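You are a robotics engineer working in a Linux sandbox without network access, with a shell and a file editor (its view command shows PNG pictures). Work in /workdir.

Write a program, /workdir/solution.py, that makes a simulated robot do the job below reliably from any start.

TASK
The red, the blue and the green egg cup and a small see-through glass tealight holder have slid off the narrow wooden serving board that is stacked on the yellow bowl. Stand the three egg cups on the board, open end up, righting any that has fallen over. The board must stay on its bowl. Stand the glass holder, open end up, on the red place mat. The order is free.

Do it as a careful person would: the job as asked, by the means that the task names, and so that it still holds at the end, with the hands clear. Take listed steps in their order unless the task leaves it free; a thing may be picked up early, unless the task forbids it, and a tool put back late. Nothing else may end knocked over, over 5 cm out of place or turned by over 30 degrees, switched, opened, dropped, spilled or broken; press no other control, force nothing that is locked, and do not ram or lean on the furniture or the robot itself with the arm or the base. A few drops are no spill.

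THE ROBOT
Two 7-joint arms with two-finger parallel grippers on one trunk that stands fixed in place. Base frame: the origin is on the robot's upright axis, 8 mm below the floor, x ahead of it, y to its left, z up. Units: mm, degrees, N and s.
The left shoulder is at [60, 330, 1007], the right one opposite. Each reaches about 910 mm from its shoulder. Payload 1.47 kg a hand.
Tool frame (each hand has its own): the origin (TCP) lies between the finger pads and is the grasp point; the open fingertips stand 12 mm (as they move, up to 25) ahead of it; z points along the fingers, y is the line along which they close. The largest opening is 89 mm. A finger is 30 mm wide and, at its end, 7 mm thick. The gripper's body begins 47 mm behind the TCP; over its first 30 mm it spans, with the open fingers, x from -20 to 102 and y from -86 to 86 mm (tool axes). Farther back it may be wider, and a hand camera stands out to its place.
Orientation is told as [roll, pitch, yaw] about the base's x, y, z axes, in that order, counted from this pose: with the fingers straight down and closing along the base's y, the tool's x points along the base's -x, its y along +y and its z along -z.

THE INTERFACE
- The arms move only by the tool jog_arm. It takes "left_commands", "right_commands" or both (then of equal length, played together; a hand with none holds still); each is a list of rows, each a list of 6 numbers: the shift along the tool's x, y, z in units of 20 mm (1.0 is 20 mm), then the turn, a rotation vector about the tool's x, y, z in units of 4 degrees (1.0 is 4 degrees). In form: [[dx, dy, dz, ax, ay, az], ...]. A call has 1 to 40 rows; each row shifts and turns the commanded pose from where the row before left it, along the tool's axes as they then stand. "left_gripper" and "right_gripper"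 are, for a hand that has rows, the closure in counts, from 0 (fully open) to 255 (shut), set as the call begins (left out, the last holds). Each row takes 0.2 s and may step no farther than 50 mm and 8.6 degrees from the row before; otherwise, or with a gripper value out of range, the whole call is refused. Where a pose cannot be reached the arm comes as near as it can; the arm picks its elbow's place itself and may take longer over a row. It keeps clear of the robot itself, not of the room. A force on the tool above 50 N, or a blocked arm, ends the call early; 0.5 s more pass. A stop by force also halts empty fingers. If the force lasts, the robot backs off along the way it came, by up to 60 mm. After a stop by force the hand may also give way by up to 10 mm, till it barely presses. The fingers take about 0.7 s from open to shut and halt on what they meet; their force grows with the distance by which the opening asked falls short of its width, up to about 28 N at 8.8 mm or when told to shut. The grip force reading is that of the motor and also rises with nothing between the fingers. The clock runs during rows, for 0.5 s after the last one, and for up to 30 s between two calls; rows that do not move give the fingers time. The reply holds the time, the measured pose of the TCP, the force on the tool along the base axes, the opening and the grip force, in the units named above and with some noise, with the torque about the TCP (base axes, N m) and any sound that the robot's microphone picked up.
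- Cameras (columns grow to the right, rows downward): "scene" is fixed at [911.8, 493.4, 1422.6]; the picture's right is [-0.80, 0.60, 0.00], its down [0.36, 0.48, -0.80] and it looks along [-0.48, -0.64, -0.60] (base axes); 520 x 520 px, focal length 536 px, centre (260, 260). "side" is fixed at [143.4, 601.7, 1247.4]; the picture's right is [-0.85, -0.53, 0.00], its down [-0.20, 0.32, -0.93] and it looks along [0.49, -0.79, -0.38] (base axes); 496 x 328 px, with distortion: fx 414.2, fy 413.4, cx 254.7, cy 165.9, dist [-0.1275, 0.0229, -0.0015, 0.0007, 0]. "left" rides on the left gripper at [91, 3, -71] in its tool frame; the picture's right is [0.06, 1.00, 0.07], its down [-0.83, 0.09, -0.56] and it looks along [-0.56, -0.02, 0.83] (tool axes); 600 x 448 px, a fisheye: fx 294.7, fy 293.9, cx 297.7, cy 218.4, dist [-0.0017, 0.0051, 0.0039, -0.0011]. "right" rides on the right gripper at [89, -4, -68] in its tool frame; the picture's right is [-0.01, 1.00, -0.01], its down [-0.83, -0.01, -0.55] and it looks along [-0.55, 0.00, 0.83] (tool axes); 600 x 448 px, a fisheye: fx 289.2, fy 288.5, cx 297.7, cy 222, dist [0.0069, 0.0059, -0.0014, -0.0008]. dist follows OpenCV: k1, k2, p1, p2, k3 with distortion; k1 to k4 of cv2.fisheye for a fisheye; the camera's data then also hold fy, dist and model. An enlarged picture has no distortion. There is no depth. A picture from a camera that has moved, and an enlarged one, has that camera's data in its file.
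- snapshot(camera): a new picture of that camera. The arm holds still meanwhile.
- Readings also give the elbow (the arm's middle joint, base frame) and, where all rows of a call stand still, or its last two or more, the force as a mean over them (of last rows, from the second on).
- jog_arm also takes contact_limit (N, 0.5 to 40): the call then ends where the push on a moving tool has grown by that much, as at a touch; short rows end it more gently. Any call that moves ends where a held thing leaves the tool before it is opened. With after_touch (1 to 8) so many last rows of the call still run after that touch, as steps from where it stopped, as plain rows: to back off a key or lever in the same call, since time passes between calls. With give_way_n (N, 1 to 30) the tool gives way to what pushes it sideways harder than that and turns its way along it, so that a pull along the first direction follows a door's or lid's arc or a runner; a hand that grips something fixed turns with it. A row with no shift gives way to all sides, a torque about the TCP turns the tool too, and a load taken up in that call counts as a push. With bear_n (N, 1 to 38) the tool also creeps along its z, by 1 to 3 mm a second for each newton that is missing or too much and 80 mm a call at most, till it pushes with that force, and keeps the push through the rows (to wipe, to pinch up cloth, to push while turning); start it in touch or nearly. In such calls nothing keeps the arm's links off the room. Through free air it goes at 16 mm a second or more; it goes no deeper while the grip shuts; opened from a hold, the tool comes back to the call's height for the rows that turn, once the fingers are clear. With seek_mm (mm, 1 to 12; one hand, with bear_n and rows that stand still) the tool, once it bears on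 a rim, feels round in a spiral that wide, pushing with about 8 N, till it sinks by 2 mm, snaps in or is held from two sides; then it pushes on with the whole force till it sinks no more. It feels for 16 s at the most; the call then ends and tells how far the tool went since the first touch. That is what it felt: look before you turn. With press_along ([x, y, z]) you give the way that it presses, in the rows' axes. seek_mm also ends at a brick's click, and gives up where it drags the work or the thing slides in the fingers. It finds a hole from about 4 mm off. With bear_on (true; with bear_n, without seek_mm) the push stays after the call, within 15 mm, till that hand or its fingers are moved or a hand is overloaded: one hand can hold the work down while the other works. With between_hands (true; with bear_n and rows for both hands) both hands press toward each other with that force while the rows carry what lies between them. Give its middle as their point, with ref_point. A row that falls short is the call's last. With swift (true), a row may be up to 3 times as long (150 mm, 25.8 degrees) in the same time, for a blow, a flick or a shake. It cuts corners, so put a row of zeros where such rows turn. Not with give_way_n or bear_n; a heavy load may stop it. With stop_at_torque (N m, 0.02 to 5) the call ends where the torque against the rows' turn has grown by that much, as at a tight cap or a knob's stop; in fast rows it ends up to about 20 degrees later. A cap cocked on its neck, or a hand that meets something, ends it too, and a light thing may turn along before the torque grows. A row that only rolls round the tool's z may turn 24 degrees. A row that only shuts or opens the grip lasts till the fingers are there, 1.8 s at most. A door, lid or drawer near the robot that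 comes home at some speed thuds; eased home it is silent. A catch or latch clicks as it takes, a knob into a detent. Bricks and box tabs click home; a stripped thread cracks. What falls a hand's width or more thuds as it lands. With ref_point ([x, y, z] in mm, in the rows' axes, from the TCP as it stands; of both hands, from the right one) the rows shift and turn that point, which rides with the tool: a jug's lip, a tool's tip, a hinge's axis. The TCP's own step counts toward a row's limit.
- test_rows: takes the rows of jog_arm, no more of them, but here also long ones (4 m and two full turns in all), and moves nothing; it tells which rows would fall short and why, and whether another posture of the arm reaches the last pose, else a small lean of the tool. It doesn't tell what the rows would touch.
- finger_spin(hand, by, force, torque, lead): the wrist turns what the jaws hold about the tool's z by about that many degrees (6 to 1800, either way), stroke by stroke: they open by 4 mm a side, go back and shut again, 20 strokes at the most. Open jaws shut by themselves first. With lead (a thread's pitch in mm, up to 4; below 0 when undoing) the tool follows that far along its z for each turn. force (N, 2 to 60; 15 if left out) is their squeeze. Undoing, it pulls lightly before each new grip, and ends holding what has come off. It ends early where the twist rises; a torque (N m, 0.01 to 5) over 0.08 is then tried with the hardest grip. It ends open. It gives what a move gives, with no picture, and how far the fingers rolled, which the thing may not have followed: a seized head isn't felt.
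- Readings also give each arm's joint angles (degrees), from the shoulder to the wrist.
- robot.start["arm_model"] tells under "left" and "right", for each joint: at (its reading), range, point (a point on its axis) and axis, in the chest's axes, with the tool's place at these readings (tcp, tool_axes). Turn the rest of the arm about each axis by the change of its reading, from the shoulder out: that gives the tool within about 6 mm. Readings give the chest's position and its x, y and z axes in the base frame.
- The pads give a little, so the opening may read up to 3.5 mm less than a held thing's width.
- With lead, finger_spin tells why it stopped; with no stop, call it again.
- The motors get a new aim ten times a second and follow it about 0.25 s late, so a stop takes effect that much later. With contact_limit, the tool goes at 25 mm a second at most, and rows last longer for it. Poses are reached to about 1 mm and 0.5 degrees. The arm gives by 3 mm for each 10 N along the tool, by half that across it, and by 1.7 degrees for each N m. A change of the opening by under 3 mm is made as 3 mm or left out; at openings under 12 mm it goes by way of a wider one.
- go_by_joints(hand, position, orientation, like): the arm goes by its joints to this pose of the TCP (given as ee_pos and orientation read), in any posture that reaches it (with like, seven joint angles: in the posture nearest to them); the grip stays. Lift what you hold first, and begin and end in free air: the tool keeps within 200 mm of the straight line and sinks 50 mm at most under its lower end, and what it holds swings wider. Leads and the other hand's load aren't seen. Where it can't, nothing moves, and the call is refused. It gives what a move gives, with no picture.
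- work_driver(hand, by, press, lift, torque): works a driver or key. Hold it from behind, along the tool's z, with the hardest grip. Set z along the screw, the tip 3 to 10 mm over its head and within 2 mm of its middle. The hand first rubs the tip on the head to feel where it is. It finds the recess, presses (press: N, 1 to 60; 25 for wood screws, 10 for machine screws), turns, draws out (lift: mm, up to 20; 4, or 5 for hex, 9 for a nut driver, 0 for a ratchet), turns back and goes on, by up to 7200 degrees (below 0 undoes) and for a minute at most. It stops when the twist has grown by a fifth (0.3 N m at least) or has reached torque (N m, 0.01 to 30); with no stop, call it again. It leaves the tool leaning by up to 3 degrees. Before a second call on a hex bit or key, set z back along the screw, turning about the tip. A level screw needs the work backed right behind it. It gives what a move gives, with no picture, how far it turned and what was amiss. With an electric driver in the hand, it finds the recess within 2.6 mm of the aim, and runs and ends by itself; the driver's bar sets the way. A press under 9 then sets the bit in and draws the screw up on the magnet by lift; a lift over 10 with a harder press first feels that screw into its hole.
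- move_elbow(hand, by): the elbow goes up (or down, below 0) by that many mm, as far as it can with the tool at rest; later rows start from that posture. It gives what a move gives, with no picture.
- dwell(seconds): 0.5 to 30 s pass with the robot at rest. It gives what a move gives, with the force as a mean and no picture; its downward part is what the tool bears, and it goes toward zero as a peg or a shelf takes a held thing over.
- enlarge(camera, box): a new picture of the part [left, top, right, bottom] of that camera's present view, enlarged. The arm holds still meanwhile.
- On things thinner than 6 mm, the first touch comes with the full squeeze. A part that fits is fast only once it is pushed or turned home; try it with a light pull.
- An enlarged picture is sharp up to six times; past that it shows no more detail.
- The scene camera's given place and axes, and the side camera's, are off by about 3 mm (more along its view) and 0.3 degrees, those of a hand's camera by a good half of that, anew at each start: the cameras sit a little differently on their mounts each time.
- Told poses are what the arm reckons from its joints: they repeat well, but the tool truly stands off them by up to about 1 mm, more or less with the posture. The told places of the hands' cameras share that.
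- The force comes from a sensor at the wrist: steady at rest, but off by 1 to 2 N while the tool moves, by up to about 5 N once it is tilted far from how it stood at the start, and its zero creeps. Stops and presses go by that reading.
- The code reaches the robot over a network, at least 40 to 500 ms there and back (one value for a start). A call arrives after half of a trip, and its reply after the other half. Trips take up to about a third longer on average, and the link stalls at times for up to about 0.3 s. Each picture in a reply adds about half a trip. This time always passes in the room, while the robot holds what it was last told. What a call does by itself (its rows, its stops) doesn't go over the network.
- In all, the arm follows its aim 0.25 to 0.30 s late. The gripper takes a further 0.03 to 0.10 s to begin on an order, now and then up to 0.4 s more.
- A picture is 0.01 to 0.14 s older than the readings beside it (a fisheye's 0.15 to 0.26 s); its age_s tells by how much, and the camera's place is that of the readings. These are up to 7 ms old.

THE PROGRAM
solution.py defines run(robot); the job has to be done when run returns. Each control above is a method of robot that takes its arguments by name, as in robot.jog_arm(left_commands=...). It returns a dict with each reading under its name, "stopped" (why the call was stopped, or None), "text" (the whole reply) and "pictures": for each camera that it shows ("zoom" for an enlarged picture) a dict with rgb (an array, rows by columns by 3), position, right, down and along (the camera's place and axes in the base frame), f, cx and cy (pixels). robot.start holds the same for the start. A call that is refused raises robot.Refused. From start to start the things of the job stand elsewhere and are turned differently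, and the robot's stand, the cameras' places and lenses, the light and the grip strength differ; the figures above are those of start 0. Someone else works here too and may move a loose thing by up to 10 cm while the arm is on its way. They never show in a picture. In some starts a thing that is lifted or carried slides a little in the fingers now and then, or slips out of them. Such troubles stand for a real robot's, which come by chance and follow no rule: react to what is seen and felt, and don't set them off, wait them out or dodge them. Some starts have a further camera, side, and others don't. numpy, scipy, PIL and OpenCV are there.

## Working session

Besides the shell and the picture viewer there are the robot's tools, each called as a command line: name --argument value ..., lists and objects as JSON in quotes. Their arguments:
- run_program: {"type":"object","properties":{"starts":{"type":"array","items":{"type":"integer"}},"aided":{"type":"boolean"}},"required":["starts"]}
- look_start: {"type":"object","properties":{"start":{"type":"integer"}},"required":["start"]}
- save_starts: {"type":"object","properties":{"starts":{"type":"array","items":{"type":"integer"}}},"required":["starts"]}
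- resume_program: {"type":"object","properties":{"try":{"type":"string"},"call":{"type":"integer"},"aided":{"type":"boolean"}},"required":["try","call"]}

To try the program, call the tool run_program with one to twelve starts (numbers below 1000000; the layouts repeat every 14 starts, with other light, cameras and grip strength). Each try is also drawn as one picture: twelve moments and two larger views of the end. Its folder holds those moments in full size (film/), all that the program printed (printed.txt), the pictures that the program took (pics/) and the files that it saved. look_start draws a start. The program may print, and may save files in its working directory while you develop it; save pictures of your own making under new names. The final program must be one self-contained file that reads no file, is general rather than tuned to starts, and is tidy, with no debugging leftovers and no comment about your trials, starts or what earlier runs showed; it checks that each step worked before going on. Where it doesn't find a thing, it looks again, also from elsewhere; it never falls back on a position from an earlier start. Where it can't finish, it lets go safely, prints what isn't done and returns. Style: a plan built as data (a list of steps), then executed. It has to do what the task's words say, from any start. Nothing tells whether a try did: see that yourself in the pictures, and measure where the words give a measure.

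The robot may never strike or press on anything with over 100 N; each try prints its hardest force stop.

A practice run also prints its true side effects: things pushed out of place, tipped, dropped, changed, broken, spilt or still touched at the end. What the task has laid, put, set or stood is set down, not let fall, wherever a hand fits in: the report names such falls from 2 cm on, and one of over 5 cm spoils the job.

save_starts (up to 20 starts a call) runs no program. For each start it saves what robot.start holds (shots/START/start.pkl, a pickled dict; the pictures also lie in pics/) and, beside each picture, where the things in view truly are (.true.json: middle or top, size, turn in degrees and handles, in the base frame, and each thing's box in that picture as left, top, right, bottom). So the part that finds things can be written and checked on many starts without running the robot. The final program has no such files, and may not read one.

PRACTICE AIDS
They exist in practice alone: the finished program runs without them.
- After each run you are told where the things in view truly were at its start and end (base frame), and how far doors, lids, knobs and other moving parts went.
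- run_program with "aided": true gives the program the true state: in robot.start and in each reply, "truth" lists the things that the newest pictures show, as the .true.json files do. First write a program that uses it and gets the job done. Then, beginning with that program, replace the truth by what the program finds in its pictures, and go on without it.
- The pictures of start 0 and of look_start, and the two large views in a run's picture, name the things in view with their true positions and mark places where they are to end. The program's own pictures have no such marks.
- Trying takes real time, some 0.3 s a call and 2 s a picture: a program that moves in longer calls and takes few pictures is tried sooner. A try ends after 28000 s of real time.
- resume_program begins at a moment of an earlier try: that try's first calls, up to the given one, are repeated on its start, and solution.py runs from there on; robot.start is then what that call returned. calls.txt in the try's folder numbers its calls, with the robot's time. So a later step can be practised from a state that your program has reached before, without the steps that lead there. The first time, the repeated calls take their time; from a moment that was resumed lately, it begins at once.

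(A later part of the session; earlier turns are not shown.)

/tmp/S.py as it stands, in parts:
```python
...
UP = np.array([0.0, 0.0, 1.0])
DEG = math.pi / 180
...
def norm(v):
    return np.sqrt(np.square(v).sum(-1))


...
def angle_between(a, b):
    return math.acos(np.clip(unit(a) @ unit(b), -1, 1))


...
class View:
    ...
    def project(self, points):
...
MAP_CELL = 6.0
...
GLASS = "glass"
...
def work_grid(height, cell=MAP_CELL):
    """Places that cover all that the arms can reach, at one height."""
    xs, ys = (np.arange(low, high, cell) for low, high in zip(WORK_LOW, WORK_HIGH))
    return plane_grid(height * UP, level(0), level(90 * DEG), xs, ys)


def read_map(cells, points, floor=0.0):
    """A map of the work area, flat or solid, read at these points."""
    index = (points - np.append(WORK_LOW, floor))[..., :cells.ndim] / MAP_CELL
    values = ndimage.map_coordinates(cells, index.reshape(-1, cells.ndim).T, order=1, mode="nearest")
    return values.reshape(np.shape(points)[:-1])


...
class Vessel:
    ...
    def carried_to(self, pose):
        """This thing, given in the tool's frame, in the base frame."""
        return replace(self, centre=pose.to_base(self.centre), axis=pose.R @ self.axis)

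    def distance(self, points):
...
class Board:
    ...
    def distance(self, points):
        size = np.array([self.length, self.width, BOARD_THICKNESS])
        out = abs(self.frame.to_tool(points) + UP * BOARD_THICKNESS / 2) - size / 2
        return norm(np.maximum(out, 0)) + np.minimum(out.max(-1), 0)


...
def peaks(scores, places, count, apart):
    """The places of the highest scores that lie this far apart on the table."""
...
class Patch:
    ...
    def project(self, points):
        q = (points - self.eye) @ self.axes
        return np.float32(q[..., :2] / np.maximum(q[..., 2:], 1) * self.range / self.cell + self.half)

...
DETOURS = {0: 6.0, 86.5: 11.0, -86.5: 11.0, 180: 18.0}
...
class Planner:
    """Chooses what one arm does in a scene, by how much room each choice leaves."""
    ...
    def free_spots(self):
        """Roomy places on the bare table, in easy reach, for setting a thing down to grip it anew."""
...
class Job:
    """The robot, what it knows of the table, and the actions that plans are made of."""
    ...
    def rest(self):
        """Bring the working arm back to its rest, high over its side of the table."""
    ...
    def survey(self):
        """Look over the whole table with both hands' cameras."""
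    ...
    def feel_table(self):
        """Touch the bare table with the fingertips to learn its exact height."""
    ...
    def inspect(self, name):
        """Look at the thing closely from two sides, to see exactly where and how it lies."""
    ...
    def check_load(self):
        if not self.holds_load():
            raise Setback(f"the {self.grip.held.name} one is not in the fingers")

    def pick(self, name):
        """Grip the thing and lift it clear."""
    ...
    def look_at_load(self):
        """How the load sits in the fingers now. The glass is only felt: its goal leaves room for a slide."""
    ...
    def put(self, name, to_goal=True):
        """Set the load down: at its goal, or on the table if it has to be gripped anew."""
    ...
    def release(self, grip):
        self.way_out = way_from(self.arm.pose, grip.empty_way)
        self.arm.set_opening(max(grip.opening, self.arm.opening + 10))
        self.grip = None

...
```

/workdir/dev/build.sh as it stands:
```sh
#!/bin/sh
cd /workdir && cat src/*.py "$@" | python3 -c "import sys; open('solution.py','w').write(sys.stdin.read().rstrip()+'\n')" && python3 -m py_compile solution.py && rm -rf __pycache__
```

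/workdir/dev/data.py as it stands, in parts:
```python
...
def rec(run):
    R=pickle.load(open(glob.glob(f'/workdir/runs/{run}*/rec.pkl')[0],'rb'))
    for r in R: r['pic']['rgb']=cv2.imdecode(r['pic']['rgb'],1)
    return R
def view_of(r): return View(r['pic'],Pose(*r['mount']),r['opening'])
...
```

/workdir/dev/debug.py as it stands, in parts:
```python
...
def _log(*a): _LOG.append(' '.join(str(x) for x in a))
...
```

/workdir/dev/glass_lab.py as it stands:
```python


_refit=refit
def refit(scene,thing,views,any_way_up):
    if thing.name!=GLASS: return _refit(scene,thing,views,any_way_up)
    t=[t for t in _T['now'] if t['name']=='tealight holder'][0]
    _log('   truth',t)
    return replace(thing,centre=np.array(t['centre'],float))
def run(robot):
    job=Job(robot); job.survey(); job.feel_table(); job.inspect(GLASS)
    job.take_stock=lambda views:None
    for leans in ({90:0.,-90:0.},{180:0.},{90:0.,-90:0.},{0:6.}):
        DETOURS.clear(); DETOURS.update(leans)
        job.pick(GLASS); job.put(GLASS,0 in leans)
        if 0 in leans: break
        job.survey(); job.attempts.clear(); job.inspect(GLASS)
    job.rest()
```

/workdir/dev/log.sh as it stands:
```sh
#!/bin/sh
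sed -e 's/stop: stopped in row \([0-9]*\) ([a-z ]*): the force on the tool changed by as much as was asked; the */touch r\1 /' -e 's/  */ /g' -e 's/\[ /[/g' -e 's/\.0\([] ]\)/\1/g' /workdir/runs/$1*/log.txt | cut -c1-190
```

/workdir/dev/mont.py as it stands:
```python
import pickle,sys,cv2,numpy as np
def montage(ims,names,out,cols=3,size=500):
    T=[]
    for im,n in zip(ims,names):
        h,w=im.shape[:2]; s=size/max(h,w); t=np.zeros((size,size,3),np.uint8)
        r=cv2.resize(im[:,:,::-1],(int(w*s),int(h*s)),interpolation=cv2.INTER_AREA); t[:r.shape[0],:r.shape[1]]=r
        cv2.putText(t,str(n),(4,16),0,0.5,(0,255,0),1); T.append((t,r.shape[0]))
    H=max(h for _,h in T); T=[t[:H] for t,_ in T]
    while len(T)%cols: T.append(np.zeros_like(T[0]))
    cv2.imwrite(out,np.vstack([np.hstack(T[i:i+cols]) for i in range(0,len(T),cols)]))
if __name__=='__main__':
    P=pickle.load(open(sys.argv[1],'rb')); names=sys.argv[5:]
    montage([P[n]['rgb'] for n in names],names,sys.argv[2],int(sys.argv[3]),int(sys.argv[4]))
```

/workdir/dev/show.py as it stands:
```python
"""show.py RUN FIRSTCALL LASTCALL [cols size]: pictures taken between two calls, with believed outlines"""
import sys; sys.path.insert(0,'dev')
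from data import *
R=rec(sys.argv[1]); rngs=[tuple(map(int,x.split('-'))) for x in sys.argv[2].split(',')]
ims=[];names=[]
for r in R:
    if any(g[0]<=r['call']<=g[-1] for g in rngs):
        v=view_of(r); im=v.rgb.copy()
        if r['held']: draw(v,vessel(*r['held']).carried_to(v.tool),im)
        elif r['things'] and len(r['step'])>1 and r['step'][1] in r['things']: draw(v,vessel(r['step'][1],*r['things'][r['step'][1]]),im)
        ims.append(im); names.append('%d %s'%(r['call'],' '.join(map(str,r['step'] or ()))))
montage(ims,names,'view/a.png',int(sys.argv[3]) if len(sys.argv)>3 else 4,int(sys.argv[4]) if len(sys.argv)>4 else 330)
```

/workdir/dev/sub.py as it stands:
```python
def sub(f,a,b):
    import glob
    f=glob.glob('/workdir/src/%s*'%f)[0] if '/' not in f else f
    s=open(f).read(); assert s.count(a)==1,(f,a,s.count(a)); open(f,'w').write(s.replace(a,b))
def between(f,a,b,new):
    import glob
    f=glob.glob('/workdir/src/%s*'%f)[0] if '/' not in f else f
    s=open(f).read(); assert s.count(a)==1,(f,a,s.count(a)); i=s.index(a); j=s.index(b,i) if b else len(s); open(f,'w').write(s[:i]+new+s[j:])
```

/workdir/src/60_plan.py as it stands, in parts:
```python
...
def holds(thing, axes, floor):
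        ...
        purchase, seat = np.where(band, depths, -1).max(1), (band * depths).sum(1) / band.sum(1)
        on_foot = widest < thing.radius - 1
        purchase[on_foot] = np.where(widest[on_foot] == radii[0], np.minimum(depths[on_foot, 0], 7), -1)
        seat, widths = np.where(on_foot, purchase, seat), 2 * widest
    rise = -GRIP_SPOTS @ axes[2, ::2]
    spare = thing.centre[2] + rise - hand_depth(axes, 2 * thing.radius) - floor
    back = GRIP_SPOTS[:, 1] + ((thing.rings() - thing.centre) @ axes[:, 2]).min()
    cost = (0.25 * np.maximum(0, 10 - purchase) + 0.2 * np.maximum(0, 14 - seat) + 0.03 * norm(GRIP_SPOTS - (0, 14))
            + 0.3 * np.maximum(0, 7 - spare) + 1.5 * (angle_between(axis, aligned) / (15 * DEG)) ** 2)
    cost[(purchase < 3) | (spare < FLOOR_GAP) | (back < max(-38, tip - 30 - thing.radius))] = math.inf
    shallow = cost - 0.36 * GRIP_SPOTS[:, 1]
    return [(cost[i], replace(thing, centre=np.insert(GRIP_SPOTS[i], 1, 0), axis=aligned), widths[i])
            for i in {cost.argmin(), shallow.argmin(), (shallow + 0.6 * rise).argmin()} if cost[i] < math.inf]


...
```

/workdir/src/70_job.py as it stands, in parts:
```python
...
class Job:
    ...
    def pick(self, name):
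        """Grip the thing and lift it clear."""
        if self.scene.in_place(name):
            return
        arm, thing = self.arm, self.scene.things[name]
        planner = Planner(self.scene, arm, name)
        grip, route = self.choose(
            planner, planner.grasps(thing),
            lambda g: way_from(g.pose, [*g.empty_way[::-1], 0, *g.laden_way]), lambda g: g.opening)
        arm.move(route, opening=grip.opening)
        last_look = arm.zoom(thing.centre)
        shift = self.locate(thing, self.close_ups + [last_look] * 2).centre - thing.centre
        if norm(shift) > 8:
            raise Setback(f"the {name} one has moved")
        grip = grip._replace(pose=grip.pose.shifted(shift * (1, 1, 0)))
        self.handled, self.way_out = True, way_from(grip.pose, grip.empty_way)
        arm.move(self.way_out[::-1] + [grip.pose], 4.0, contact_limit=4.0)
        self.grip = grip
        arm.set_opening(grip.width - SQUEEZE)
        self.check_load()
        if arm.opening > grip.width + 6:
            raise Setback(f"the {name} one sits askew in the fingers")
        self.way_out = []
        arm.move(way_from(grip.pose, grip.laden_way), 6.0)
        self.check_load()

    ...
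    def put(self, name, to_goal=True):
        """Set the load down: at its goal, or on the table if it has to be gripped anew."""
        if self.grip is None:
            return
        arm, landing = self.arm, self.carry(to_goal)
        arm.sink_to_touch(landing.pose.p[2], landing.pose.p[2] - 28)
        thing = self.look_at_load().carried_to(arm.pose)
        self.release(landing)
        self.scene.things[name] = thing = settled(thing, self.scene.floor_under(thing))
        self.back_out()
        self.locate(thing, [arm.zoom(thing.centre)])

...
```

```bash
cd /workdir && export OMP_NUM_THREADS=1 OPENBLAS_NUM_THREADS=1; (python3 dev/eval_close.py 008_start1 008_start2 008_start3 008_start6 009_start10 009_start11 009_start12 009_start13 010_start0 010_start14 010_start28 > /tmp/c1.txt 2>&1 &
python3 dev/eval_close.py 013_start61 013_start62 013_start63 013_start64 013_start65 013_start66 013_start67 013_start68 013_start69 013_start71 013_start72 013_start74 > /tmp/c2.txt 2>&1; wait)
cat > dev/sum_close.py <<'E'
import re,sys,numpy as np,collections
E=collections.defaultdict(list); run=''
for l in open('/tmp/c1.txt').readlines()+open('/tmp/c2.txt').readlines():
    if not l.startswith(' '): run=l.strip(); continue
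    bad='NONE' in l
    for tag,e,t,tt,lk in re.findall(r' (\w) ([\d.]+) (\d+)/(\d+)(?: D[-+.\d]+)?(?:\(([-.\d]+)\))?',l):
        E[l.split()[0],tag].append((float(e),float(lk or 1))); bad|=float(e)>5.5 or abs(int(t)-int(tt))>10 or float(lk or 1)<.45
    if bad: print(run,l.rstrip()[:230])
for k in sorted(E): a=np.array(E[k]); print(k,len(a),'mean %.1f max %.1f minlike %.2f'%(a[:,0].mean(),a[:,0].max(),a[:,1].min()))
E
python3 dev/sum_close.py; tail -3 /tmp/c1.txt | cut -c1-200
```

```text
0082   red I 2.4 86/88 D+0.4(0.75) P 3.6 86/88(0.93) h 4.3 86/88 h 3.1 0/8 h 3.9 0/8 V 6.1 0/0(0.92)
0083   green I 3.3 0/0 D-0.5(0.75) P NONE
0086   glass I 2.2 0/0 D+0.0(0.32) P 2.3 0/0(0.73) V 2.2 0/0(0.77)
0086   red I 1.8 35/37 D+0.5(0.86) P 2.5 36/37(0.96) h 7.6 35/36 h 6.1 0/1 h 3.8 0/1 V 1.7 0/0(0.95)
00910   red I 2.8 86/88 D+0.1(0.85) P 2.2 86/88(0.84) h 0.7 92/88 h 4.4 8/4 h 8.1 8/4 V 2.7 0/0(0.94)
00911   green I 1.6 0/0 D+0.2(0.88) P NONE
00911   red I 1.9 86/84 D+0.2(0.93) P 1.8 86/84(0.80) h 3.0 90/87 h 7.7 0/10 h 6.8 0/10 h 8.3 0/10 V 1.9 0/0(0.91)
00912   red I 1.8 180/180 D-0.1(0.74) P 2.1 180/180(0.34) h 1.0 180/179 h 2.1 86/87 h 1.3 86/89 V 2.4 86/88(0.96)
0100   red I 2.8 86/88 D+0.9(0.84) P 2.5 86/88(0.79) h 4.9 86/88 h 4.8 0/11 h 6.1 0/11 V 2.2 0/0(0.89)
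01014   glass I 2.7 0/0 D+0.0(0.31) P 3.9 0/0(0.68) V 4.2 0/0(0.67)
01362   glass I 2.4 0/0 D+0.0(0.32) P 1.2 0/0(0.60) V 2.6 0/0(0.65)
01362   red I 4.3 36/37 D+0.5(0.77) P 4.6 36/37(0.95) h 5.1 39/36 h 6.5 0/19 h 6.5 0/19 V 3.6 0/0(0.95)
01363   green I 3.2 0/0 D+0.3(0.70) P NONE
01364   green I 2.3 0/0 D-0.4(0.75) P 2.4 0/0(0.92) h 5.6 0/5 h 3.0 0/5 h 3.7 0/5 V 3.4 0/0(0.92)
01364   red I 1.9 0/0 D-0.1(0.83) P 1.8 0/0(0.85) h 1.0 0/0 h 1.2 0/0 h 12.6 0/0 V 3.8 0/0(0.87)
01367   red I 2.8 86/84 D+1.4(0.84) P 2.7 86/84(0.70) h 4.1 89/84 h 7.0 0/11 h 8.4 0/11 V 3.1 0/0(0.88)
('blue', 'I') 23 mean 1.5 max 3.1 minlike 0.56
('blue', 'P') 23 mean 1.7 max 2.9 minlike 0.82
('blue', 'V') 23 mean 2.7 max 4.6 minlike 0.49
('blue', 'h') 70 mean 2.0 max 3.6 minlike 1.00
('glass', 'I') 23 mean 1.2 max 2.7 minlike 0.31
('glass', 'P') 23 mean 1.4 max 3.9 minlike 0.60
('glass', 'V') 23 mean 1.9 max 4.2 minlike 0.61
('green', 'I') 27 mean 1.8 max 3.3 minlike 0.67
('green', 'P') 23 mean 1.7 max 3.3 minlike 0.45
('green', 'V') 23 mean 2.7 max 4.9 minlike 0.82
('green', 'h') 72 mean 2.1 max 5.6 minlike 1.00
('red', 'I') 35 mean 2.0 max 4.3 minlike 0.67
('red', 'P') 31 mean 2.1 max 4.6 minlike 0.34
('red', 'V') 31 mean 2.8 max 6.1 minlike 0.71
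('red', 'h') 97 mean 3.2 max 12.6 minlike 1.00
  blue I 0.8 0/0 D+0.9(0.84) P 1.1 0/0(0.94) h 1.9 0/0 h 1.8 0/1 h 1.4 0/1 V 1.7 0/0(0.92)
  red I 1.6 86/88 D+0.5(0.93) P 1.5 86/88(0.74) h 1.1 78/78 h 1.7 90/90 h 1.7 90/90 V 2.9 86/86(0.91)
  red I 1.4 86/86 D+0.8(0.89) P 1.2 86/86(0.85) h 1.6 86/86 h 1.6 0/2 h 2.3 0/2 V 1.3 0/0(0.85)
```

```bash
cd /workdir && for r in 013_start62 013_start67; do dev/log.sh $r | grep -A16 "inspect red" | head -18; done
```

```text
#45 t140 inspect red
 at [660 409.5 769.2] tilt37 err [4 1.5 0.2] tilt 37
#52 t152 pick red
 p[637.5 409.5 794.7] h-18 t40 r-12 w43+19 held[0 0 34] [0 -0 -1] gap10.4 top102 cpu4
 at [660.4 409.5 769.2] tilt37 err [4.4 1.5 0.2] tilt 37
 gripped 43.5 [-0.7, 0.5, -0.8] [125.0, -39.2, -139.1, 114.7, -132.1, 7.0, 82.5]
 opening 43.5
#58 t175 put red
 load [-1.3 0 33.5] [0 0 -1] tilt39 err [2.9 3.5 0.4] tilt 36
 p[649.5 16.4 882.1] h-52 t3 r0 w43+19 held[-1.3 0 33.5] [0 0 -1] gap25.1 top171 cpu1
 load [-1.7 0 34.8] [0 0 -1] tilt0 err [4.7 2 -3] tilt 19
 #65 touch r13 [649.3, 16.8, 884.7] [0.1, -0.1, 0.6] 43.5
 load [-2.5 0 35.6] [0 0 -1] tilt0 err [3.7 2.6 -4] tilt 19
 release dz 2.6
 at [644.2 12.6 848.6] tilt0 err [4.2 -0.4 0.6] tilt 0
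#69 t203 inspect green
 at [529.5 310.2 762] tilt0 err [1.5 1.2 0] tilt 0
#92 t208 inspect red
 at [645.9 111.8 779.4] tilt86 err [0.9 -0.2 1.4] tilt 86
#98 t220 pick red
 p[632.8 134 785] h-59 t69 r-0 w42+19 held[4 0 26] [0 1 -0] gap11.4 top49 cpu4
 at [646.6 110.5 779.4] tilt86 err [1.6 -1.5 1.4] tilt 86
 gripped 41.7 [-0.9, 0.0, 0.1] [4.0, 37.2, 0.9, 116.1, 112.4, 55.2, -154]
 opening 41.7
#104 t244 put red
 load [5.9 0 23.8] [0 1 0] tilt90 err [0.2 -0.3 1.9] tilt 90
 p[639.1 285 804.6] h-0 t0 r0 w42+19 held[5.9 0 23.8] [0 1 0] gap45.6 top76 cpu0
 load [6.6 0 22.7] [0 1 0] tilt90 err [3 -0.1 1.4] tilt 89
 #111 touch r19 [638.6, 285.3, 804] [0.0, 0.0, 0.6] 41.7
 load [6.8 0 22.6] [0 1 0] tilt90 err [3.4 0.3 1.4] tilt 89
 release dz -0.6
 at [646.7 286.6 779.5] tilt86 err [3.7 1.6 1.5] tilt 84
#115 t265 inspect red
 at [645 284.6 779.9] tilt86 err [2 -0.4 1.9] tilt 84
#121 t276 pick red
```

```bash
cd /workdir && dev/log.sh 013_start67 | sed -n '/#121/,/survey/p'; for r in 008_start2 009_start10 009_start11 010_start0 010_start14 010_start28 013_start66 013_start71 013_start72 013_start74 013_start68; do echo $r; dev/log.sh $r | awk '/pick red/{s=""} {s=s"\n"$0} END{print s}' | grep -E "p\[|gripped|load" | cut -c1-100 | sed -n '1p;2p;3p;5p'; done; python3 dev/show.py 013_start62 52-69 5 330; cp view/a.png view/b.png;  python3 dev/show.py 013_start67 121-138 5 330; python3 -c "
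import cv2,numpy as np
a,b=cv2.imread('view/a.png'),cv2.imread('view/b.png'); cv2.imwrite('view/a.png',np.vstack([b[:330],a[:330]]))"
```

```text
#121 t276 pick red
 p[637.3 267.3 795.7] h-100 t-35 r-12 w44+19 held[-6 0 24] [0.8 -0 -0.6] gap19.1 top88 cpu3
 at [645 284.7 779.9] tilt86 err [2 -0.3 1.9] tilt 84
 gripped 42.8 [-0.6, 0.1, -0.4] [40.9, 34.9, -28.4, 110.5, -36.5, 35.1, -52.1]
 opening 42.8
#127 t297 put red
 load [-6.3 0 26.9] [0.8 0 -0.6] tilt89 err [4.2 1.5 -1.7] tilt 84
 p[676.1 86.5 888] h-75 t54 r0 w44+19 held[-6.3 0 26.9] [0.8 0 -0.6] gap18.4 top165 cpu1
 load [-8.6 0 30.1] [0.8 0 -0.6] tilt0 err [4.2 -2 -5.2] tilt 11
 #134 touch r20 [676.6, 87.4, 887.7] [-0.6, -0.3, 0.9] 42.8
 load [-9.3 0 30.5] [0.8 0 -0.6] tilt0 err [3.5 -2.3 -6.6] tilt 11
 release dz -0.3
 at [678.8 69.7 867.2] tilt0 err [2.8 -1.3 1.2] tilt 0
#138 t323 survey
008_start2
 p[648.3 234.8 770.4] h-2 t69 r0 w44+19 held[-2 0 22] [-0.3 0 -1] gap16.5 top80 cpu1
 load [0.3 0 21.5] [-0.3 0 -1] tilt86 err [1.2 -2.5 2.4] tilt 88
 p[636 76.3 868.5] h78 t-17 r-0 w44+19 held[0.3 0 21.5] [-0.3 0 -1] gap17.7 top158 cpu0
 load [0.9 0 21.7] [-0.3 0 -1] tilt0 err [2.8 2.5 -2.2] tilt 8
009_start10
009_start11
 p[638.9 259.8 794.9] h-99 t-35 r-12 w43+19 held[-10 0 28] [0.8 -0 -0.6] gap12.8 top88 cpu2
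 load [-11 0 27.5] [0.8 0 -0.6] tilt90 err [2.2 -0.3 0.9] tilt 87
 p[673.8 86.1 890.4] h-75 t54 r0 w43+19 held[-11 0 27.5] [0.8 0 -0.6] gap21.7 top170 cpu0
 p[673.4 87.5 896.2] h-75 t54 r0 w43+19 held[-14.9 0 32.1] [0.8 0 -0.6] gap25.1 top168 cpu0
010_start0
 p[648.3 256.5 793] h-106 t-20 r-0 w43+19 held[-8 0 18] [0.9 -0 -0.4] gap16.9 top94 cpu3
 gripped 40 [-0.5, -0.5, 0.5] [3.6, 36.2, 11.3, 98.0, -35.0, 50.8, -69.8]
 load [-8.5 0 22.5] [0.9 0 -0.4] tilt86 err [3.9 0.5 -2.7] tilt 88
 load [-8.6 0 22.9] [0.9 0 -0.4] tilt0 err [3.6 -2 -1.6] tilt 11
010_start14
 p[638.9 254.3 792.2] h-107 t-20 r-0 w42+19 held[-12 0 20] [0.9 -0 -0.4] gap16.6 top94 cpu2
 gripped 40 [0.0, -0.5, 0.3] [28.9, 35.5, -18.0, 101.7, -13.6, 44.3, -82.9]
 load [-12 0 20] [0.9 -0 -0.4] tilt86 err [2.8 -0 1] tilt 88
 load [-9.7 0 21.9] [0.9 0 -0.4] tilt0 err [3.2 -1.6 -0.3] tilt 10
010_start28
 p[635.6 256.7 792.1] h-95 t-20 r-0 w43+19 held[-8 0 18] [0.9 0 -0.4] gap13.8 top98 cpu2
 gripped 39 [-0.4, 0.8, 1] [6.0, 36.3, 9.2, 97.0, -31.6, 54.8, -60.6]
 load [-7.1 0 19.8] [0.9 0 -0.4] tilt86 err [-0.5 0.2 -1.5] tilt 86
 load [-7.7 0 20.3] [0.9 0 -0.4] tilt0 err [0.1 -1.2 -1] tilt 2
013_start66
 p[710.2 175 794.4] h87 t-35 r-0 w43+19 held[-12 0 26] [0.8 -0 -0.6] gap44 top87 cpu2
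 gripped 39.5 [0.4, -0.1, 0.3] [-4.2, 51.5, 11.3, 75.3, 31.4, 57.8, 72.4]
 load [-12.2 0 31] [0.8 0 -0.5] tilt92 err [0.4 -4.9 -1.6] tilt 88
 load [-12.5 0 31.1] [0.8 0 -0.5] tilt0 err [1.8 -0.4 -3.1] tilt 5
013_start71
 p[659.2 285.4 787.8] h118 t-28 r-0 w43+19 held[-10 0 22] [0.9 0 -0.5] gap35.2 top91 cpu2
 gripped 40 [0.4, 0.0, -0.1] [11.9, 34.3, -15.5, 105.6, 56.0, 41.3, 74.9]
 load [-5 0 25.4] [0.9 0 -0.5] tilt87 err [-0.3 0.5 -3.6] tilt 88
 load [-4.6 0 25.9] [0.9 0 -0.5] tilt0 err [2.9 -2.8 -0.7] tilt 0
013_start72
 p[648 234.1 770.8] h1 t69 r0 w44+19 held[-2 0 22] [-0.3 0 -1] gap10.4 top80 cpu2
 gripped 41.3 [-1.9, 1.3, 0.4] [62.6, 74.7, -50.6, 129.3, 12.8, -57.6, 54.9]
 load [-0.9 0 22] [-0.3 0 -1] tilt86 err [-0.6 -1.3 2.1] tilt 88
 load [-0.7 0 22.4] [-0.3 0 -1] tilt0 err [1.5 2 -0.1] tilt 4
013_start74
 p[661.4 312.7 790] h-139 t-20 r-0 w45+19 held[-12 0 18] [0.9 -0 -0.4] gap38.2 top94 cpu2
 gripped 41.1 [0.3, 0.1, 0.3] [11.9, 31.6, -8.4, 110.0, -23.0, 26.3, -114.1]
 load [-9.8 0 18.4] [0.9 0 -0.4] tilt87 err [0.2 -1.8 0.3] tilt 88
 load [-9.4 0 17.2] [1 0 -0.3] tilt5 err [0.4 0.6 1.2] tilt 2
013_start68
 p[572.3 319.9 790.2] h93 t-20 r-0 w44+19 held[-10 0 18] [0.9 -0 -0.4] gap98.9 top94 cpu1
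 gripped 40.8 [0.3, -0.1, 0.1] [-35.0, 27.4, 31.3, 118.8, 9.7, 38.9, 78.6]
 load [-10.3 0 18.8] [0.9 0 -0.4] tilt87 err [-1.2 -1 -1.7] tilt 85
 load [-12.3 0 21.6] [0.9 0 -0.4] tilt0 err [0.4 -2.3 -4.5] tilt 8
```

View /workdir/view/a.png

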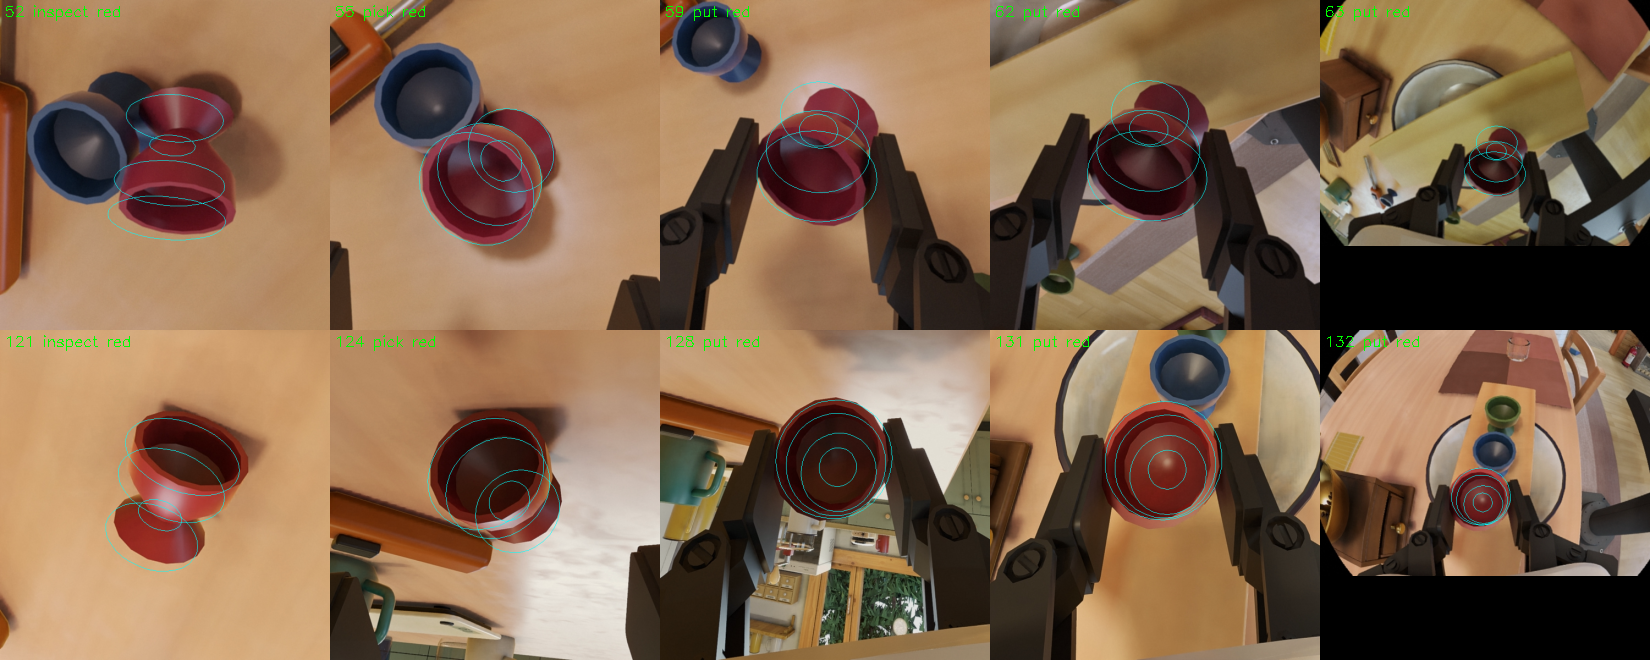

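```bash
cd /workdir && PYTHONPATH=dev python3 - <<'E'
from sub import *
sub('60',"1.5 * (angle_between(axis, aligned) / (15 * DEG)) ** 2","(angle_between(axis, aligned) / (9 * DEG)) ** 2")
sub('70',"""        thing = self.look_at_load().carried_to(arm.pose)
        self.release(landing)""","""        self.check_load()
        thing = self.grip.held.carried_to(arm.pose)
        self.release(landing)""")
E
dev/build.sh dev/glass_lab.py dev/debug.py && echo built
```

```text
built
```

run_program --starts '[300,303,305,309]' --aided true

```text
start 300: the program ran to its end; ended at 155 s after 67 calls; force stops 0; side effects: votive tipped; picture: runs/015_start300/film.png
truly, at the start (base frame, mm): egg cup middle [528.0, 309.0, 762.0], turned -102.0 degrees; serving board middle [668.0, 63.0, 825.0], turned 68.0 degrees; egg cup middle [687.0, 428.0, 762.0], turned -67.0 degrees; egg cup middle [656.0, 408.0, 769.0], turned -121.0 degrees; tealight holder middle [573.0, -78.0, 770.0], turned -86.0 degrees; place mat middle [733.0, -347.0, 742.0], its own corners [[541.0, -145.0, 742.0], [595.0, -589.0, 742.0], [925.0, -549.0, 742.0], [872.0, -105.0, 742.0]], 100% lying open
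truly, at the end (base frame, mm): egg cup middle [528.0, 309.0, 762.0], turned -102.0 degrees; serving board middle [668.0, 63.0, 825.0], turned 68.0 degrees; egg cup middle [687.0, 428.0, 762.0], turned -67.0 degrees; egg cup middle [656.0, 408.0, 769.0], turned -121.0 degrees; tealight holder middle [699.0, -254.0, 775.0], turned -173.0 degrees; place mat middle [733.0, -347.0, 742.0], its own corners [[541.0, -145.0, 742.0], [595.0, -589.0, 742.0], [925.0, -549.0, 742.0], [872.0, -105.0, 742.0]], 100% lying open; enamel bowl middle [672.0, 65.0, 781.0], turned -86.0 degrees; coffee mill crank middle [886.0, 144.0, 925.0], turned to -0.0 degrees (shut 0.0, open 360.0); lighter button middle [726.0, 481.0, 766.0], slid to -0.0 (shut 0.0, open 5.0); gas lighter middle [744.0, 448.0, 752.0], turned -61.0 degrees; coffee mill drawer middle [865.0, 192.0, 769.0], slid to 0.0 (shut 0.0, open 85.0); coffee mill middle [877.0, 194.0, 817.0], turned -80.0 degrees
truly, parts that move: coffee mill crank turns from 0 (shut) to 360 (open) degrees: -0 at the start, -0 to -0 on the way, -0 at the end; coffee mill drawer slides from 0 (shut) to 85 (open) mm: 0 at the start, 0 to 0 on the way, 0 at the end; lighter button slides from 0 (shut) to 5 (open) mm: -0 at the start, -0 to -0 on the way, -0 at the end
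    try: _run(_T['spy'])
         ~~~~^^^^^^^^^^^
  File "solution.py", line 1620, in run
    job.pick(GLASS); job.put(GLASS,0 in leans)
    ~~~~~~~~^^^^^^^
  File "solution.py", line 1667, in g
    try: r=f(self,*a,**k)
           ~^^^^^^^^^^^^^
  File "solution.py", line 1509, in pick
    planner, planner.grasps(thing),
             ~~~~~~~~~~~~~~^^^^^^^
  File "solution.py", line 1276, in grasps
    later = min((DETOURS[lean] if lean else 0.0 for _, lean in resting_tilts(held)), default=math.inf)
  File "solution.py", line 1276, in <genexpr>
    later = min((DETOURS[lean] if lean else 0.0 for _, lean in resting_tilts(held)), default=math.inf)
                 ~~~~~~~^^^^^^
KeyError: 86.5

start 303: the program ran to its end; ended at 145 s after 67 calls; force stops 0; side effects: votive tipped; picture: runs/015_start303/film.png
truly, at the start (base frame, mm): egg cup middle [690.0, 221.0, 775.0], turned -173.0 degrees; serving board middle [597.0, 38.0, 838.0], turned 121.0 degrees; egg cup middle [507.0, 208.0, 775.0], turned 10.0 degrees; egg cup middle [620.0, 204.0, 775.0], turned -88.0 degrees; tealight holder middle [553.0, -102.0, 783.0], turned 170.0 degrees; place mat middle [647.0, -379.0, 755.0], its own corners [[464.0, -168.0, 755.0], [497.0, -614.0, 755.0], [829.0, -589.0, 755.0], [796.0, -144.0, 755.0]], 100% lying open; enamel bowl middle [597.0, 33.0, 794.0], turned -87.0 degrees
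truly, at the end (base frame, mm): egg cup middle [690.0, 221.0, 775.0], turned -173.0 degrees; serving board middle [597.0, 38.0, 838.0], turned 121.0 degrees; egg cup middle [507.0, 208.0, 775.0], turned 10.0 degrees; egg cup middle [620.0, 204.0, 775.0], turned -88.0 degrees; tealight holder middle [615.0, -284.0, 788.0], turned -163.0 degrees; place mat middle [647.0, -379.0, 755.0], its own corners [[464.0, -168.0, 755.0], [497.0, -614.0, 755.0], [829.0, -589.0, 755.0], [796.0, -144.0, 755.0]], 100% lying open; enamel bowl middle [597.0, 33.0, 794.0], turned -87.0 degrees; coffee mill crank middle [822.0, 73.0, 938.0], turned to -0.0 degrees (shut 0.0, open 360.0); lighter button middle [678.0, 452.0, 779.0], slid to -0.0 (shut 0.0, open 5.0); gas lighter middle [688.0, 416.0, 765.0], turned -75.0 degrees; coffee mill middle [835.0, 123.0, 830.0], turned -104.0 degrees; coffee mill drawer middle [822.0, 126.0, 781.0], slid to 0.0 (shut 0.0, open 85.0)
truly, parts that move: coffee mill crank turns from 0 (shut) to 360 (open) degrees: -0 at the start, -0 to -0 on the way, -0 at the end; coffee mill drawer slides from 0 (shut) to 85 (open) mm: 0 at the start, 0 to 0 on the way, 0 at the end; lighter button slides from 0 (shut) to 5 (open) mm: -0 at the start, -0 to -0 on the way, -0 at the end
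    try: _run(_T['spy'])
         ~~~~^^^^^^^^^^^
  File "solution.py", line 1620, in run
    job.pick(GLASS); job.put(GLASS,0 in leans)
    ~~~~~~~~^^^^^^^
  File "solution.py", line 1667, in g
    try: r=f(self,*a,**k)
           ~^^^^^^^^^^^^^
  File "solution.py", line 1509, in pick
    planner, planner.grasps(thing),
             ~~~~~~~~~~~~~~^^^^^^^
  File "solution.py", line 1276, in grasps
    later = min((DETOURS[lean] if lean else 0.0 for _, lean in resting_tilts(held)), default=math.inf)
  File "solution.py", line 1276, in <genexpr>
    later = min((DETOURS[lean] if lean else 0.0 for _, lean in resting_tilts(held)), default=math.inf)
                 ~~~~~~~^^^^^^
KeyError: 86.5

start 305: the program ran to its end; ended at 143 s after 67 calls; force stops 0; side effects: votive tipped; picture: runs/015_start305/film.png
truly, at the start (base frame, mm): egg cup middle [541.0, 294.0, 779.0], turned 116.0 degrees; serving board middle [677.0, 12.0, 842.0], turned 90.0 degrees; egg cup middle [538.0, 145.0, 779.0], turned -164.0 degrees; egg cup middle [645.0, 112.0, 778.0], turned 131.0 degrees; tealight holder middle [566.0, -132.0, 788.0], turned -90.0 degrees; place mat middle [693.0, -416.0, 759.0], its own corners [[519.0, -198.0, 760.0], [534.0, -645.0, 760.0], [867.0, -633.0, 760.0], [852.0, -186.0, 760.0]], 100% lying open
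truly, at the end (base frame, mm): egg cup middle [541.0, 294.0, 779.0], turned 116.0 degrees; serving board middle [677.0, 12.0, 842.0], turned 90.0 degrees; egg cup middle [538.0, 145.0, 779.0], turned -164.0 degrees; egg cup middle [645.0, 112.0, 778.0], turned 131.0 degrees; tealight holder middle [641.0, -300.0, 793.0], turned 179.0 degrees; place mat middle [693.0, -416.0, 759.0], its own corners [[519.0, -198.0, 760.0], [534.0, -645.0, 760.0], [867.0, -633.0, 760.0], [852.0, -186.0, 760.0]], 100% lying open; enamel bowl middle [674.0, 14.0, 799.0], turned -89.0 degrees; coffee mill crank middle [884.0, 80.0, 943.0], turned to -0.0 degrees (shut 0.0, open 360.0); gas lighter middle [782.0, 333.0, 770.0], turned -47.0 degrees; lighter button middle [756.0, 361.0, 784.0], slid to -0.0 (shut 0.0, open 5.0)
truly, parts that move: coffee mill crank turns from 0 (shut) to 360 (open) degrees: -0 at the start, -0 to -0 on the way, -0 at the end; coffee mill drawer slides from 0 (shut) to 85 (open) mm: 0 at the start, 0 to 0 on the way, 0 at the end; lighter button slides from 0 (shut) to 5 (open) mm: -0 at the start, -0 to -0 on the way, -0 at the end; kitchen scale tare button slides from 0 (shut) to 2 (open) mm: -0 at the start, -0 to -0 on the way, -0 at the end
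    try: _run(_T['spy'])
         ~~~~^^^^^^^^^^^
  File "solution.py", line 1620, in run
    job.pick(GLASS); job.put(GLASS,0 in leans)
    ~~~~~~~~^^^^^^^
  File "solution.py", line 1667, in g
    try: r=f(self,*a,**k)
           ~^^^^^^^^^^^^^
  File "solution.py", line 1509, in pick
    planner, planner.grasps(thing),
             ~~~~~~~~~~~~~~^^^^^^^
  File "solution.py", line 1276, in grasps
    later = min((DETOURS[lean] if lean else 0.0 for _, lean in resting_tilts(held)), default=math.inf)
  File "solution.py", line 1276, in <genexpr>
    later = min((DETOURS[lean] if lean else 0.0 for _, lean in resting_tilts(held)), default=math.inf)
                 ~~~~~~~^^^^^^
KeyError: 86.5

start 309: the program ran to its end; ended at 147 s after 67 calls; force stops 0; side effects: votive tipped; picture: runs/015_start309/film.png
truly, at the start (base frame, mm): egg cup middle [493.0, 187.0, 773.0], turned -122.0 degrees; serving board middle [618.0, 72.0, 836.0], turned -73.0 degrees; egg cup middle [502.0, 616.0, 773.0], turned 20.0 degrees; egg cup middle [667.0, 271.0, 772.0], turned 29.0 degrees; tealight holder middle [523.0, -93.0, 782.0], turned -84.0 degrees; place mat middle [695.0, -348.0, 753.0], its own corners [[494.0, -154.0, 754.0], [566.0, -596.0, 754.0], [895.0, -542.0, 754.0], [823.0, -101.0, 754.0]], 100% lying open; enamel bowl middle [622.0, 71.0, 793.0], turned -83.0 degrees
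truly, at the end (base frame, mm): egg cup middle [493.0, 187.0, 773.0], turned -122.0 degrees; serving board middle [618.0, 72.0, 836.0], turned -73.0 degrees; egg cup middle [502.0, 616.0, 773.0], turned 20.0 degrees; egg cup middle [667.0, 271.0, 772.0], turned 29.0 degrees; tealight holder middle [663.0, -255.0, 787.0], turned 17.0 degrees; place mat middle [695.0, -348.0, 753.0], its own corners [[494.0, -154.0, 754.0], [566.0, -596.0, 754.0], [895.0, -542.0, 754.0], [823.0, -101.0, 754.0]], 100% lying open; enamel bowl middle [622.0, 71.0, 793.0], turned -83.0 degrees; coffee mill crank middle [840.0, 144.0, 937.0], turned to -0.0 degrees (shut 0.0, open 360.0); lighter button middle [671.0, 473.0, 778.0], slid to -0.0 (shut 0.0, open 5.0); gas lighter middle [690.0, 441.0, 764.0], turned -58.0 degrees; coffee mill middle [833.0, 195.0, 829.0], turned -83.0 degrees; coffee mill drawer middle [821.0, 193.0, 780.0], slid to 0.0 (shut 0.0, open 85.0)
truly, parts that move: coffee mill crank turns from 0 (shut) to 360 (open) degrees: -0 at the start, -0 to -0 on the way, -0 at the end; coffee mill drawer slides from 0 (shut) to 85 (open) mm: 0 at the start, 0 to 0 on the way, 0 at the end; lighter button slides from 0 (shut) to 5 (open) mm: -0 at the start, -0 to -0 on the way, -0 at the end
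    try: _run(_T['spy'])
         ~~~~^^^^^^^^^^^
  File "solution.py", line 1620, in run
    job.pick(GLASS); job.put(GLASS,0 in leans)
    ~~~~~~~~^^^^^^^
  File "solution.py", line 1667, in g
    try: r=f(self,*a,**k)
           ~^^^^^^^^^^^^^
  File "solution.py", line 1509, in pick
    planner, planner.grasps(thing),
             ~~~~~~~~~~~~~~^^^^^^^
  File "solution.py", line 1276, in grasps
    later = min((DETOURS[lean] if lean else 0.0 for _, lean in resting_tilts(held)), default=math.inf)
  File "solution.py", line 1276, in <genexpr>
    later = min((DETOURS[lean] if lean else 0.0 for _, lean in resting_tilts(held)), default=math.inf)
                 ~~~~~~~^^^^^^
KeyError: 86.5
```

```bash
cd /workdir; cat > /tmp/g.py <<'E'
import sys; sys.path.insert(0,'dev')
from data import *
ims=[];nm=[]
for n in (300,303,305,309):
    R=rec('015_start%d'%n)
    sv=[r for r in R if r['step'] and r['step'][0]=='survey'][8:12]
    t=[t for t in R[-1]['truth'] if t['name']=='tealight holder'][0]; print(t,R[-1]['things'][GLASS])
    for r in (sv[0],sv[2],sv[3]):
        v=view_of(r); c=v.project(np.array(t['centre'],float)); ims.append(cv2.resize(cv2.getRectSubPix(v.rgb,(100,100),tuple(c.tolist())),(280,280),interpolation=cv2.INTER_CUBIC)); nm.append(str(n))
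    z=[r for r in R if r['pic'].get('model')!='fisheye']
    for r in (z[0],z[-2],z[-1]): ims.append(r['pic']['rgb'].copy()); nm.append(str(r['call']))
montage(ims,nm,'view/a.png',6,280)
E
python3 /tmp/g.py
```

```text
{'name': 'tealight holder', 'centre': [699.0, -254.0, 775.0], 'size': [68.0, 68.0, 58.0], 'yaw': -173.0, 'tilt': 92, 'foot_top_z': [741.0, 810.0]} (array([ 699.0, -254.0,  775.0]), array([ 0.1, -1.0,  0.0]))
{'name': 'tealight holder', 'centre': [615.0, -284.0, 788.0], 'size': [68.0, 68.0, 58.0], 'yaw': -163.0, 'tilt': 90, 'foot_top_z': [750.0, 827.0]} (array([ 615.0, -284.0,  788.0]), array([-0.3,  1.0,  0.0]))
{'name': 'tealight holder', 'centre': [641.0, -300.0, 793.0], 'size': [68.0, 68.0, 58.0], 'yaw': 179.0, 'tilt': 91, 'foot_top_z': [745.0, 840.0]} (array([ 641.0, -300.0,  793.0]), array([-0.0, -1.0,  0.0]))
{'name': 'tealight holder', 'centre': [663.0, -255.0, 787.0], 'size': [68.0, 68.0, 58.0], 'yaw': 17.0, 'tilt': 90, 'foot_top_z': [747.0, 827.0]} (array([ 663.0, -255.0,  787.0]), array([-0.3,  1.0,  0.0]))
```

View /workdir/view/a.png

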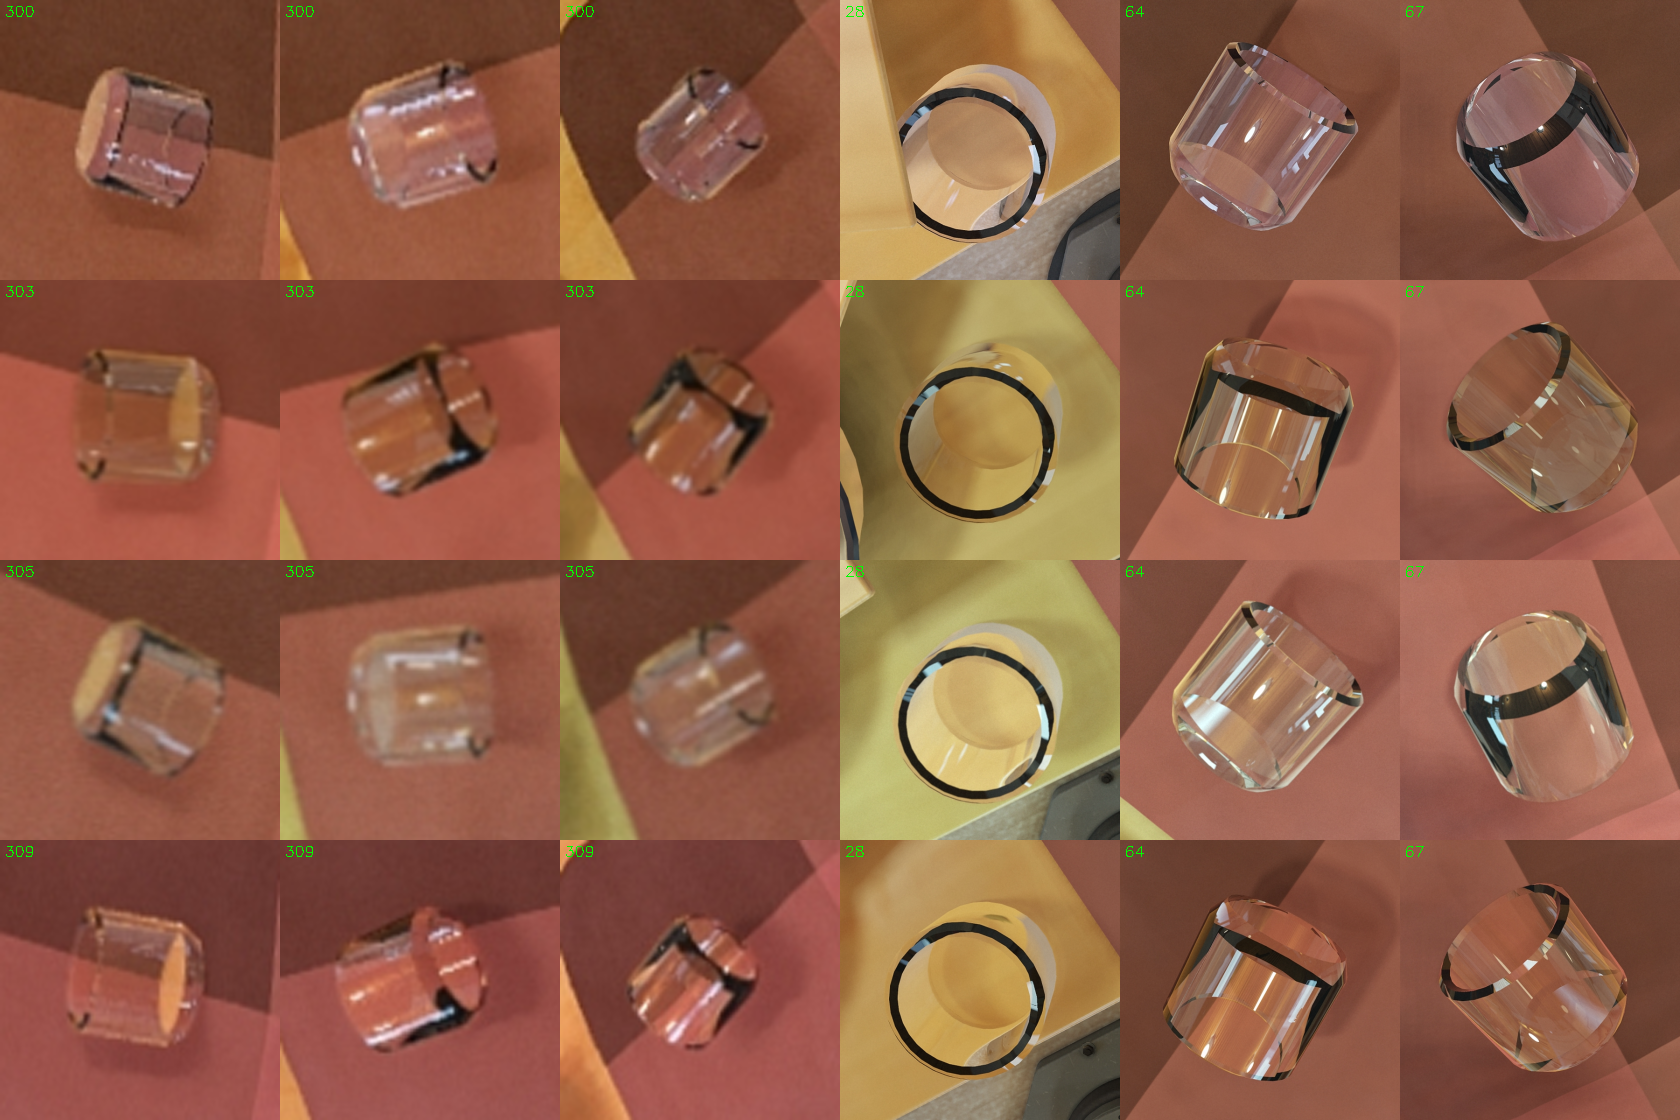

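```bash
cd /workdir && cat > dev/glass_lab.py <<'E'


_refit=refit
def refit(scene,thing,views,any_way_up):
    if thing.name!=GLASS: return _refit(scene,thing,views,any_way_up)
    t=[t for t in _T['now'] if t['name']=='tealight holder'][0]
    _log('   truth',t)
    return replace(thing,centre=np.array(t['centre'],float))
_rt=resting_tilts
def resting_tilts(held): return [] if abs(held.axis[1])>0.7 else _rt(held)
def run(robot):
  try:
    job=Job(robot); job.survey(); job.feel_table(); job.inspect(GLASS)
    job.take_stock=lambda views:None
    sc=job.scene; g=work_grid(sc.table+25,10.); room=np.minimum(sc.distance(g,GLASS),sc.distance(g+55*UP,GLASS))
    off=read_map(ndimage.distance_transform_edt(sc.mat==0)*MAP_CELL,g)
    s=(np.minimum(room,90)+np.minimum(off,60)*2+500-norm((g-job.arms[1].shoulder)[...,:2])/2)*(room>50)*(read_map(sc.top,g)>60)*(off>30)
    Planner.free_spots=[p-25*UP for p,_ in peaks(s,g,3,80)]
    for leans in ({90:0.,-90:0.},{180:0.},{90:0.,-90:0.},{0:6.}):
        DETOURS.clear(); DETOURS.update(leans)
        job.pick(GLASS); job.put(GLASS,0 in leans)
        if 0 in leans: break
        job.survey(); job.attempts.clear(); job.inspect(GLASS)
        Planner.free_spots=Planner.free_spots[1:]+Planner.free_spots[:1]
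    job.rest()
  except Setback as e: print(e)
E
dev/build.sh dev/glass_lab.py dev/debug.py && echo built
```

```text
built
```

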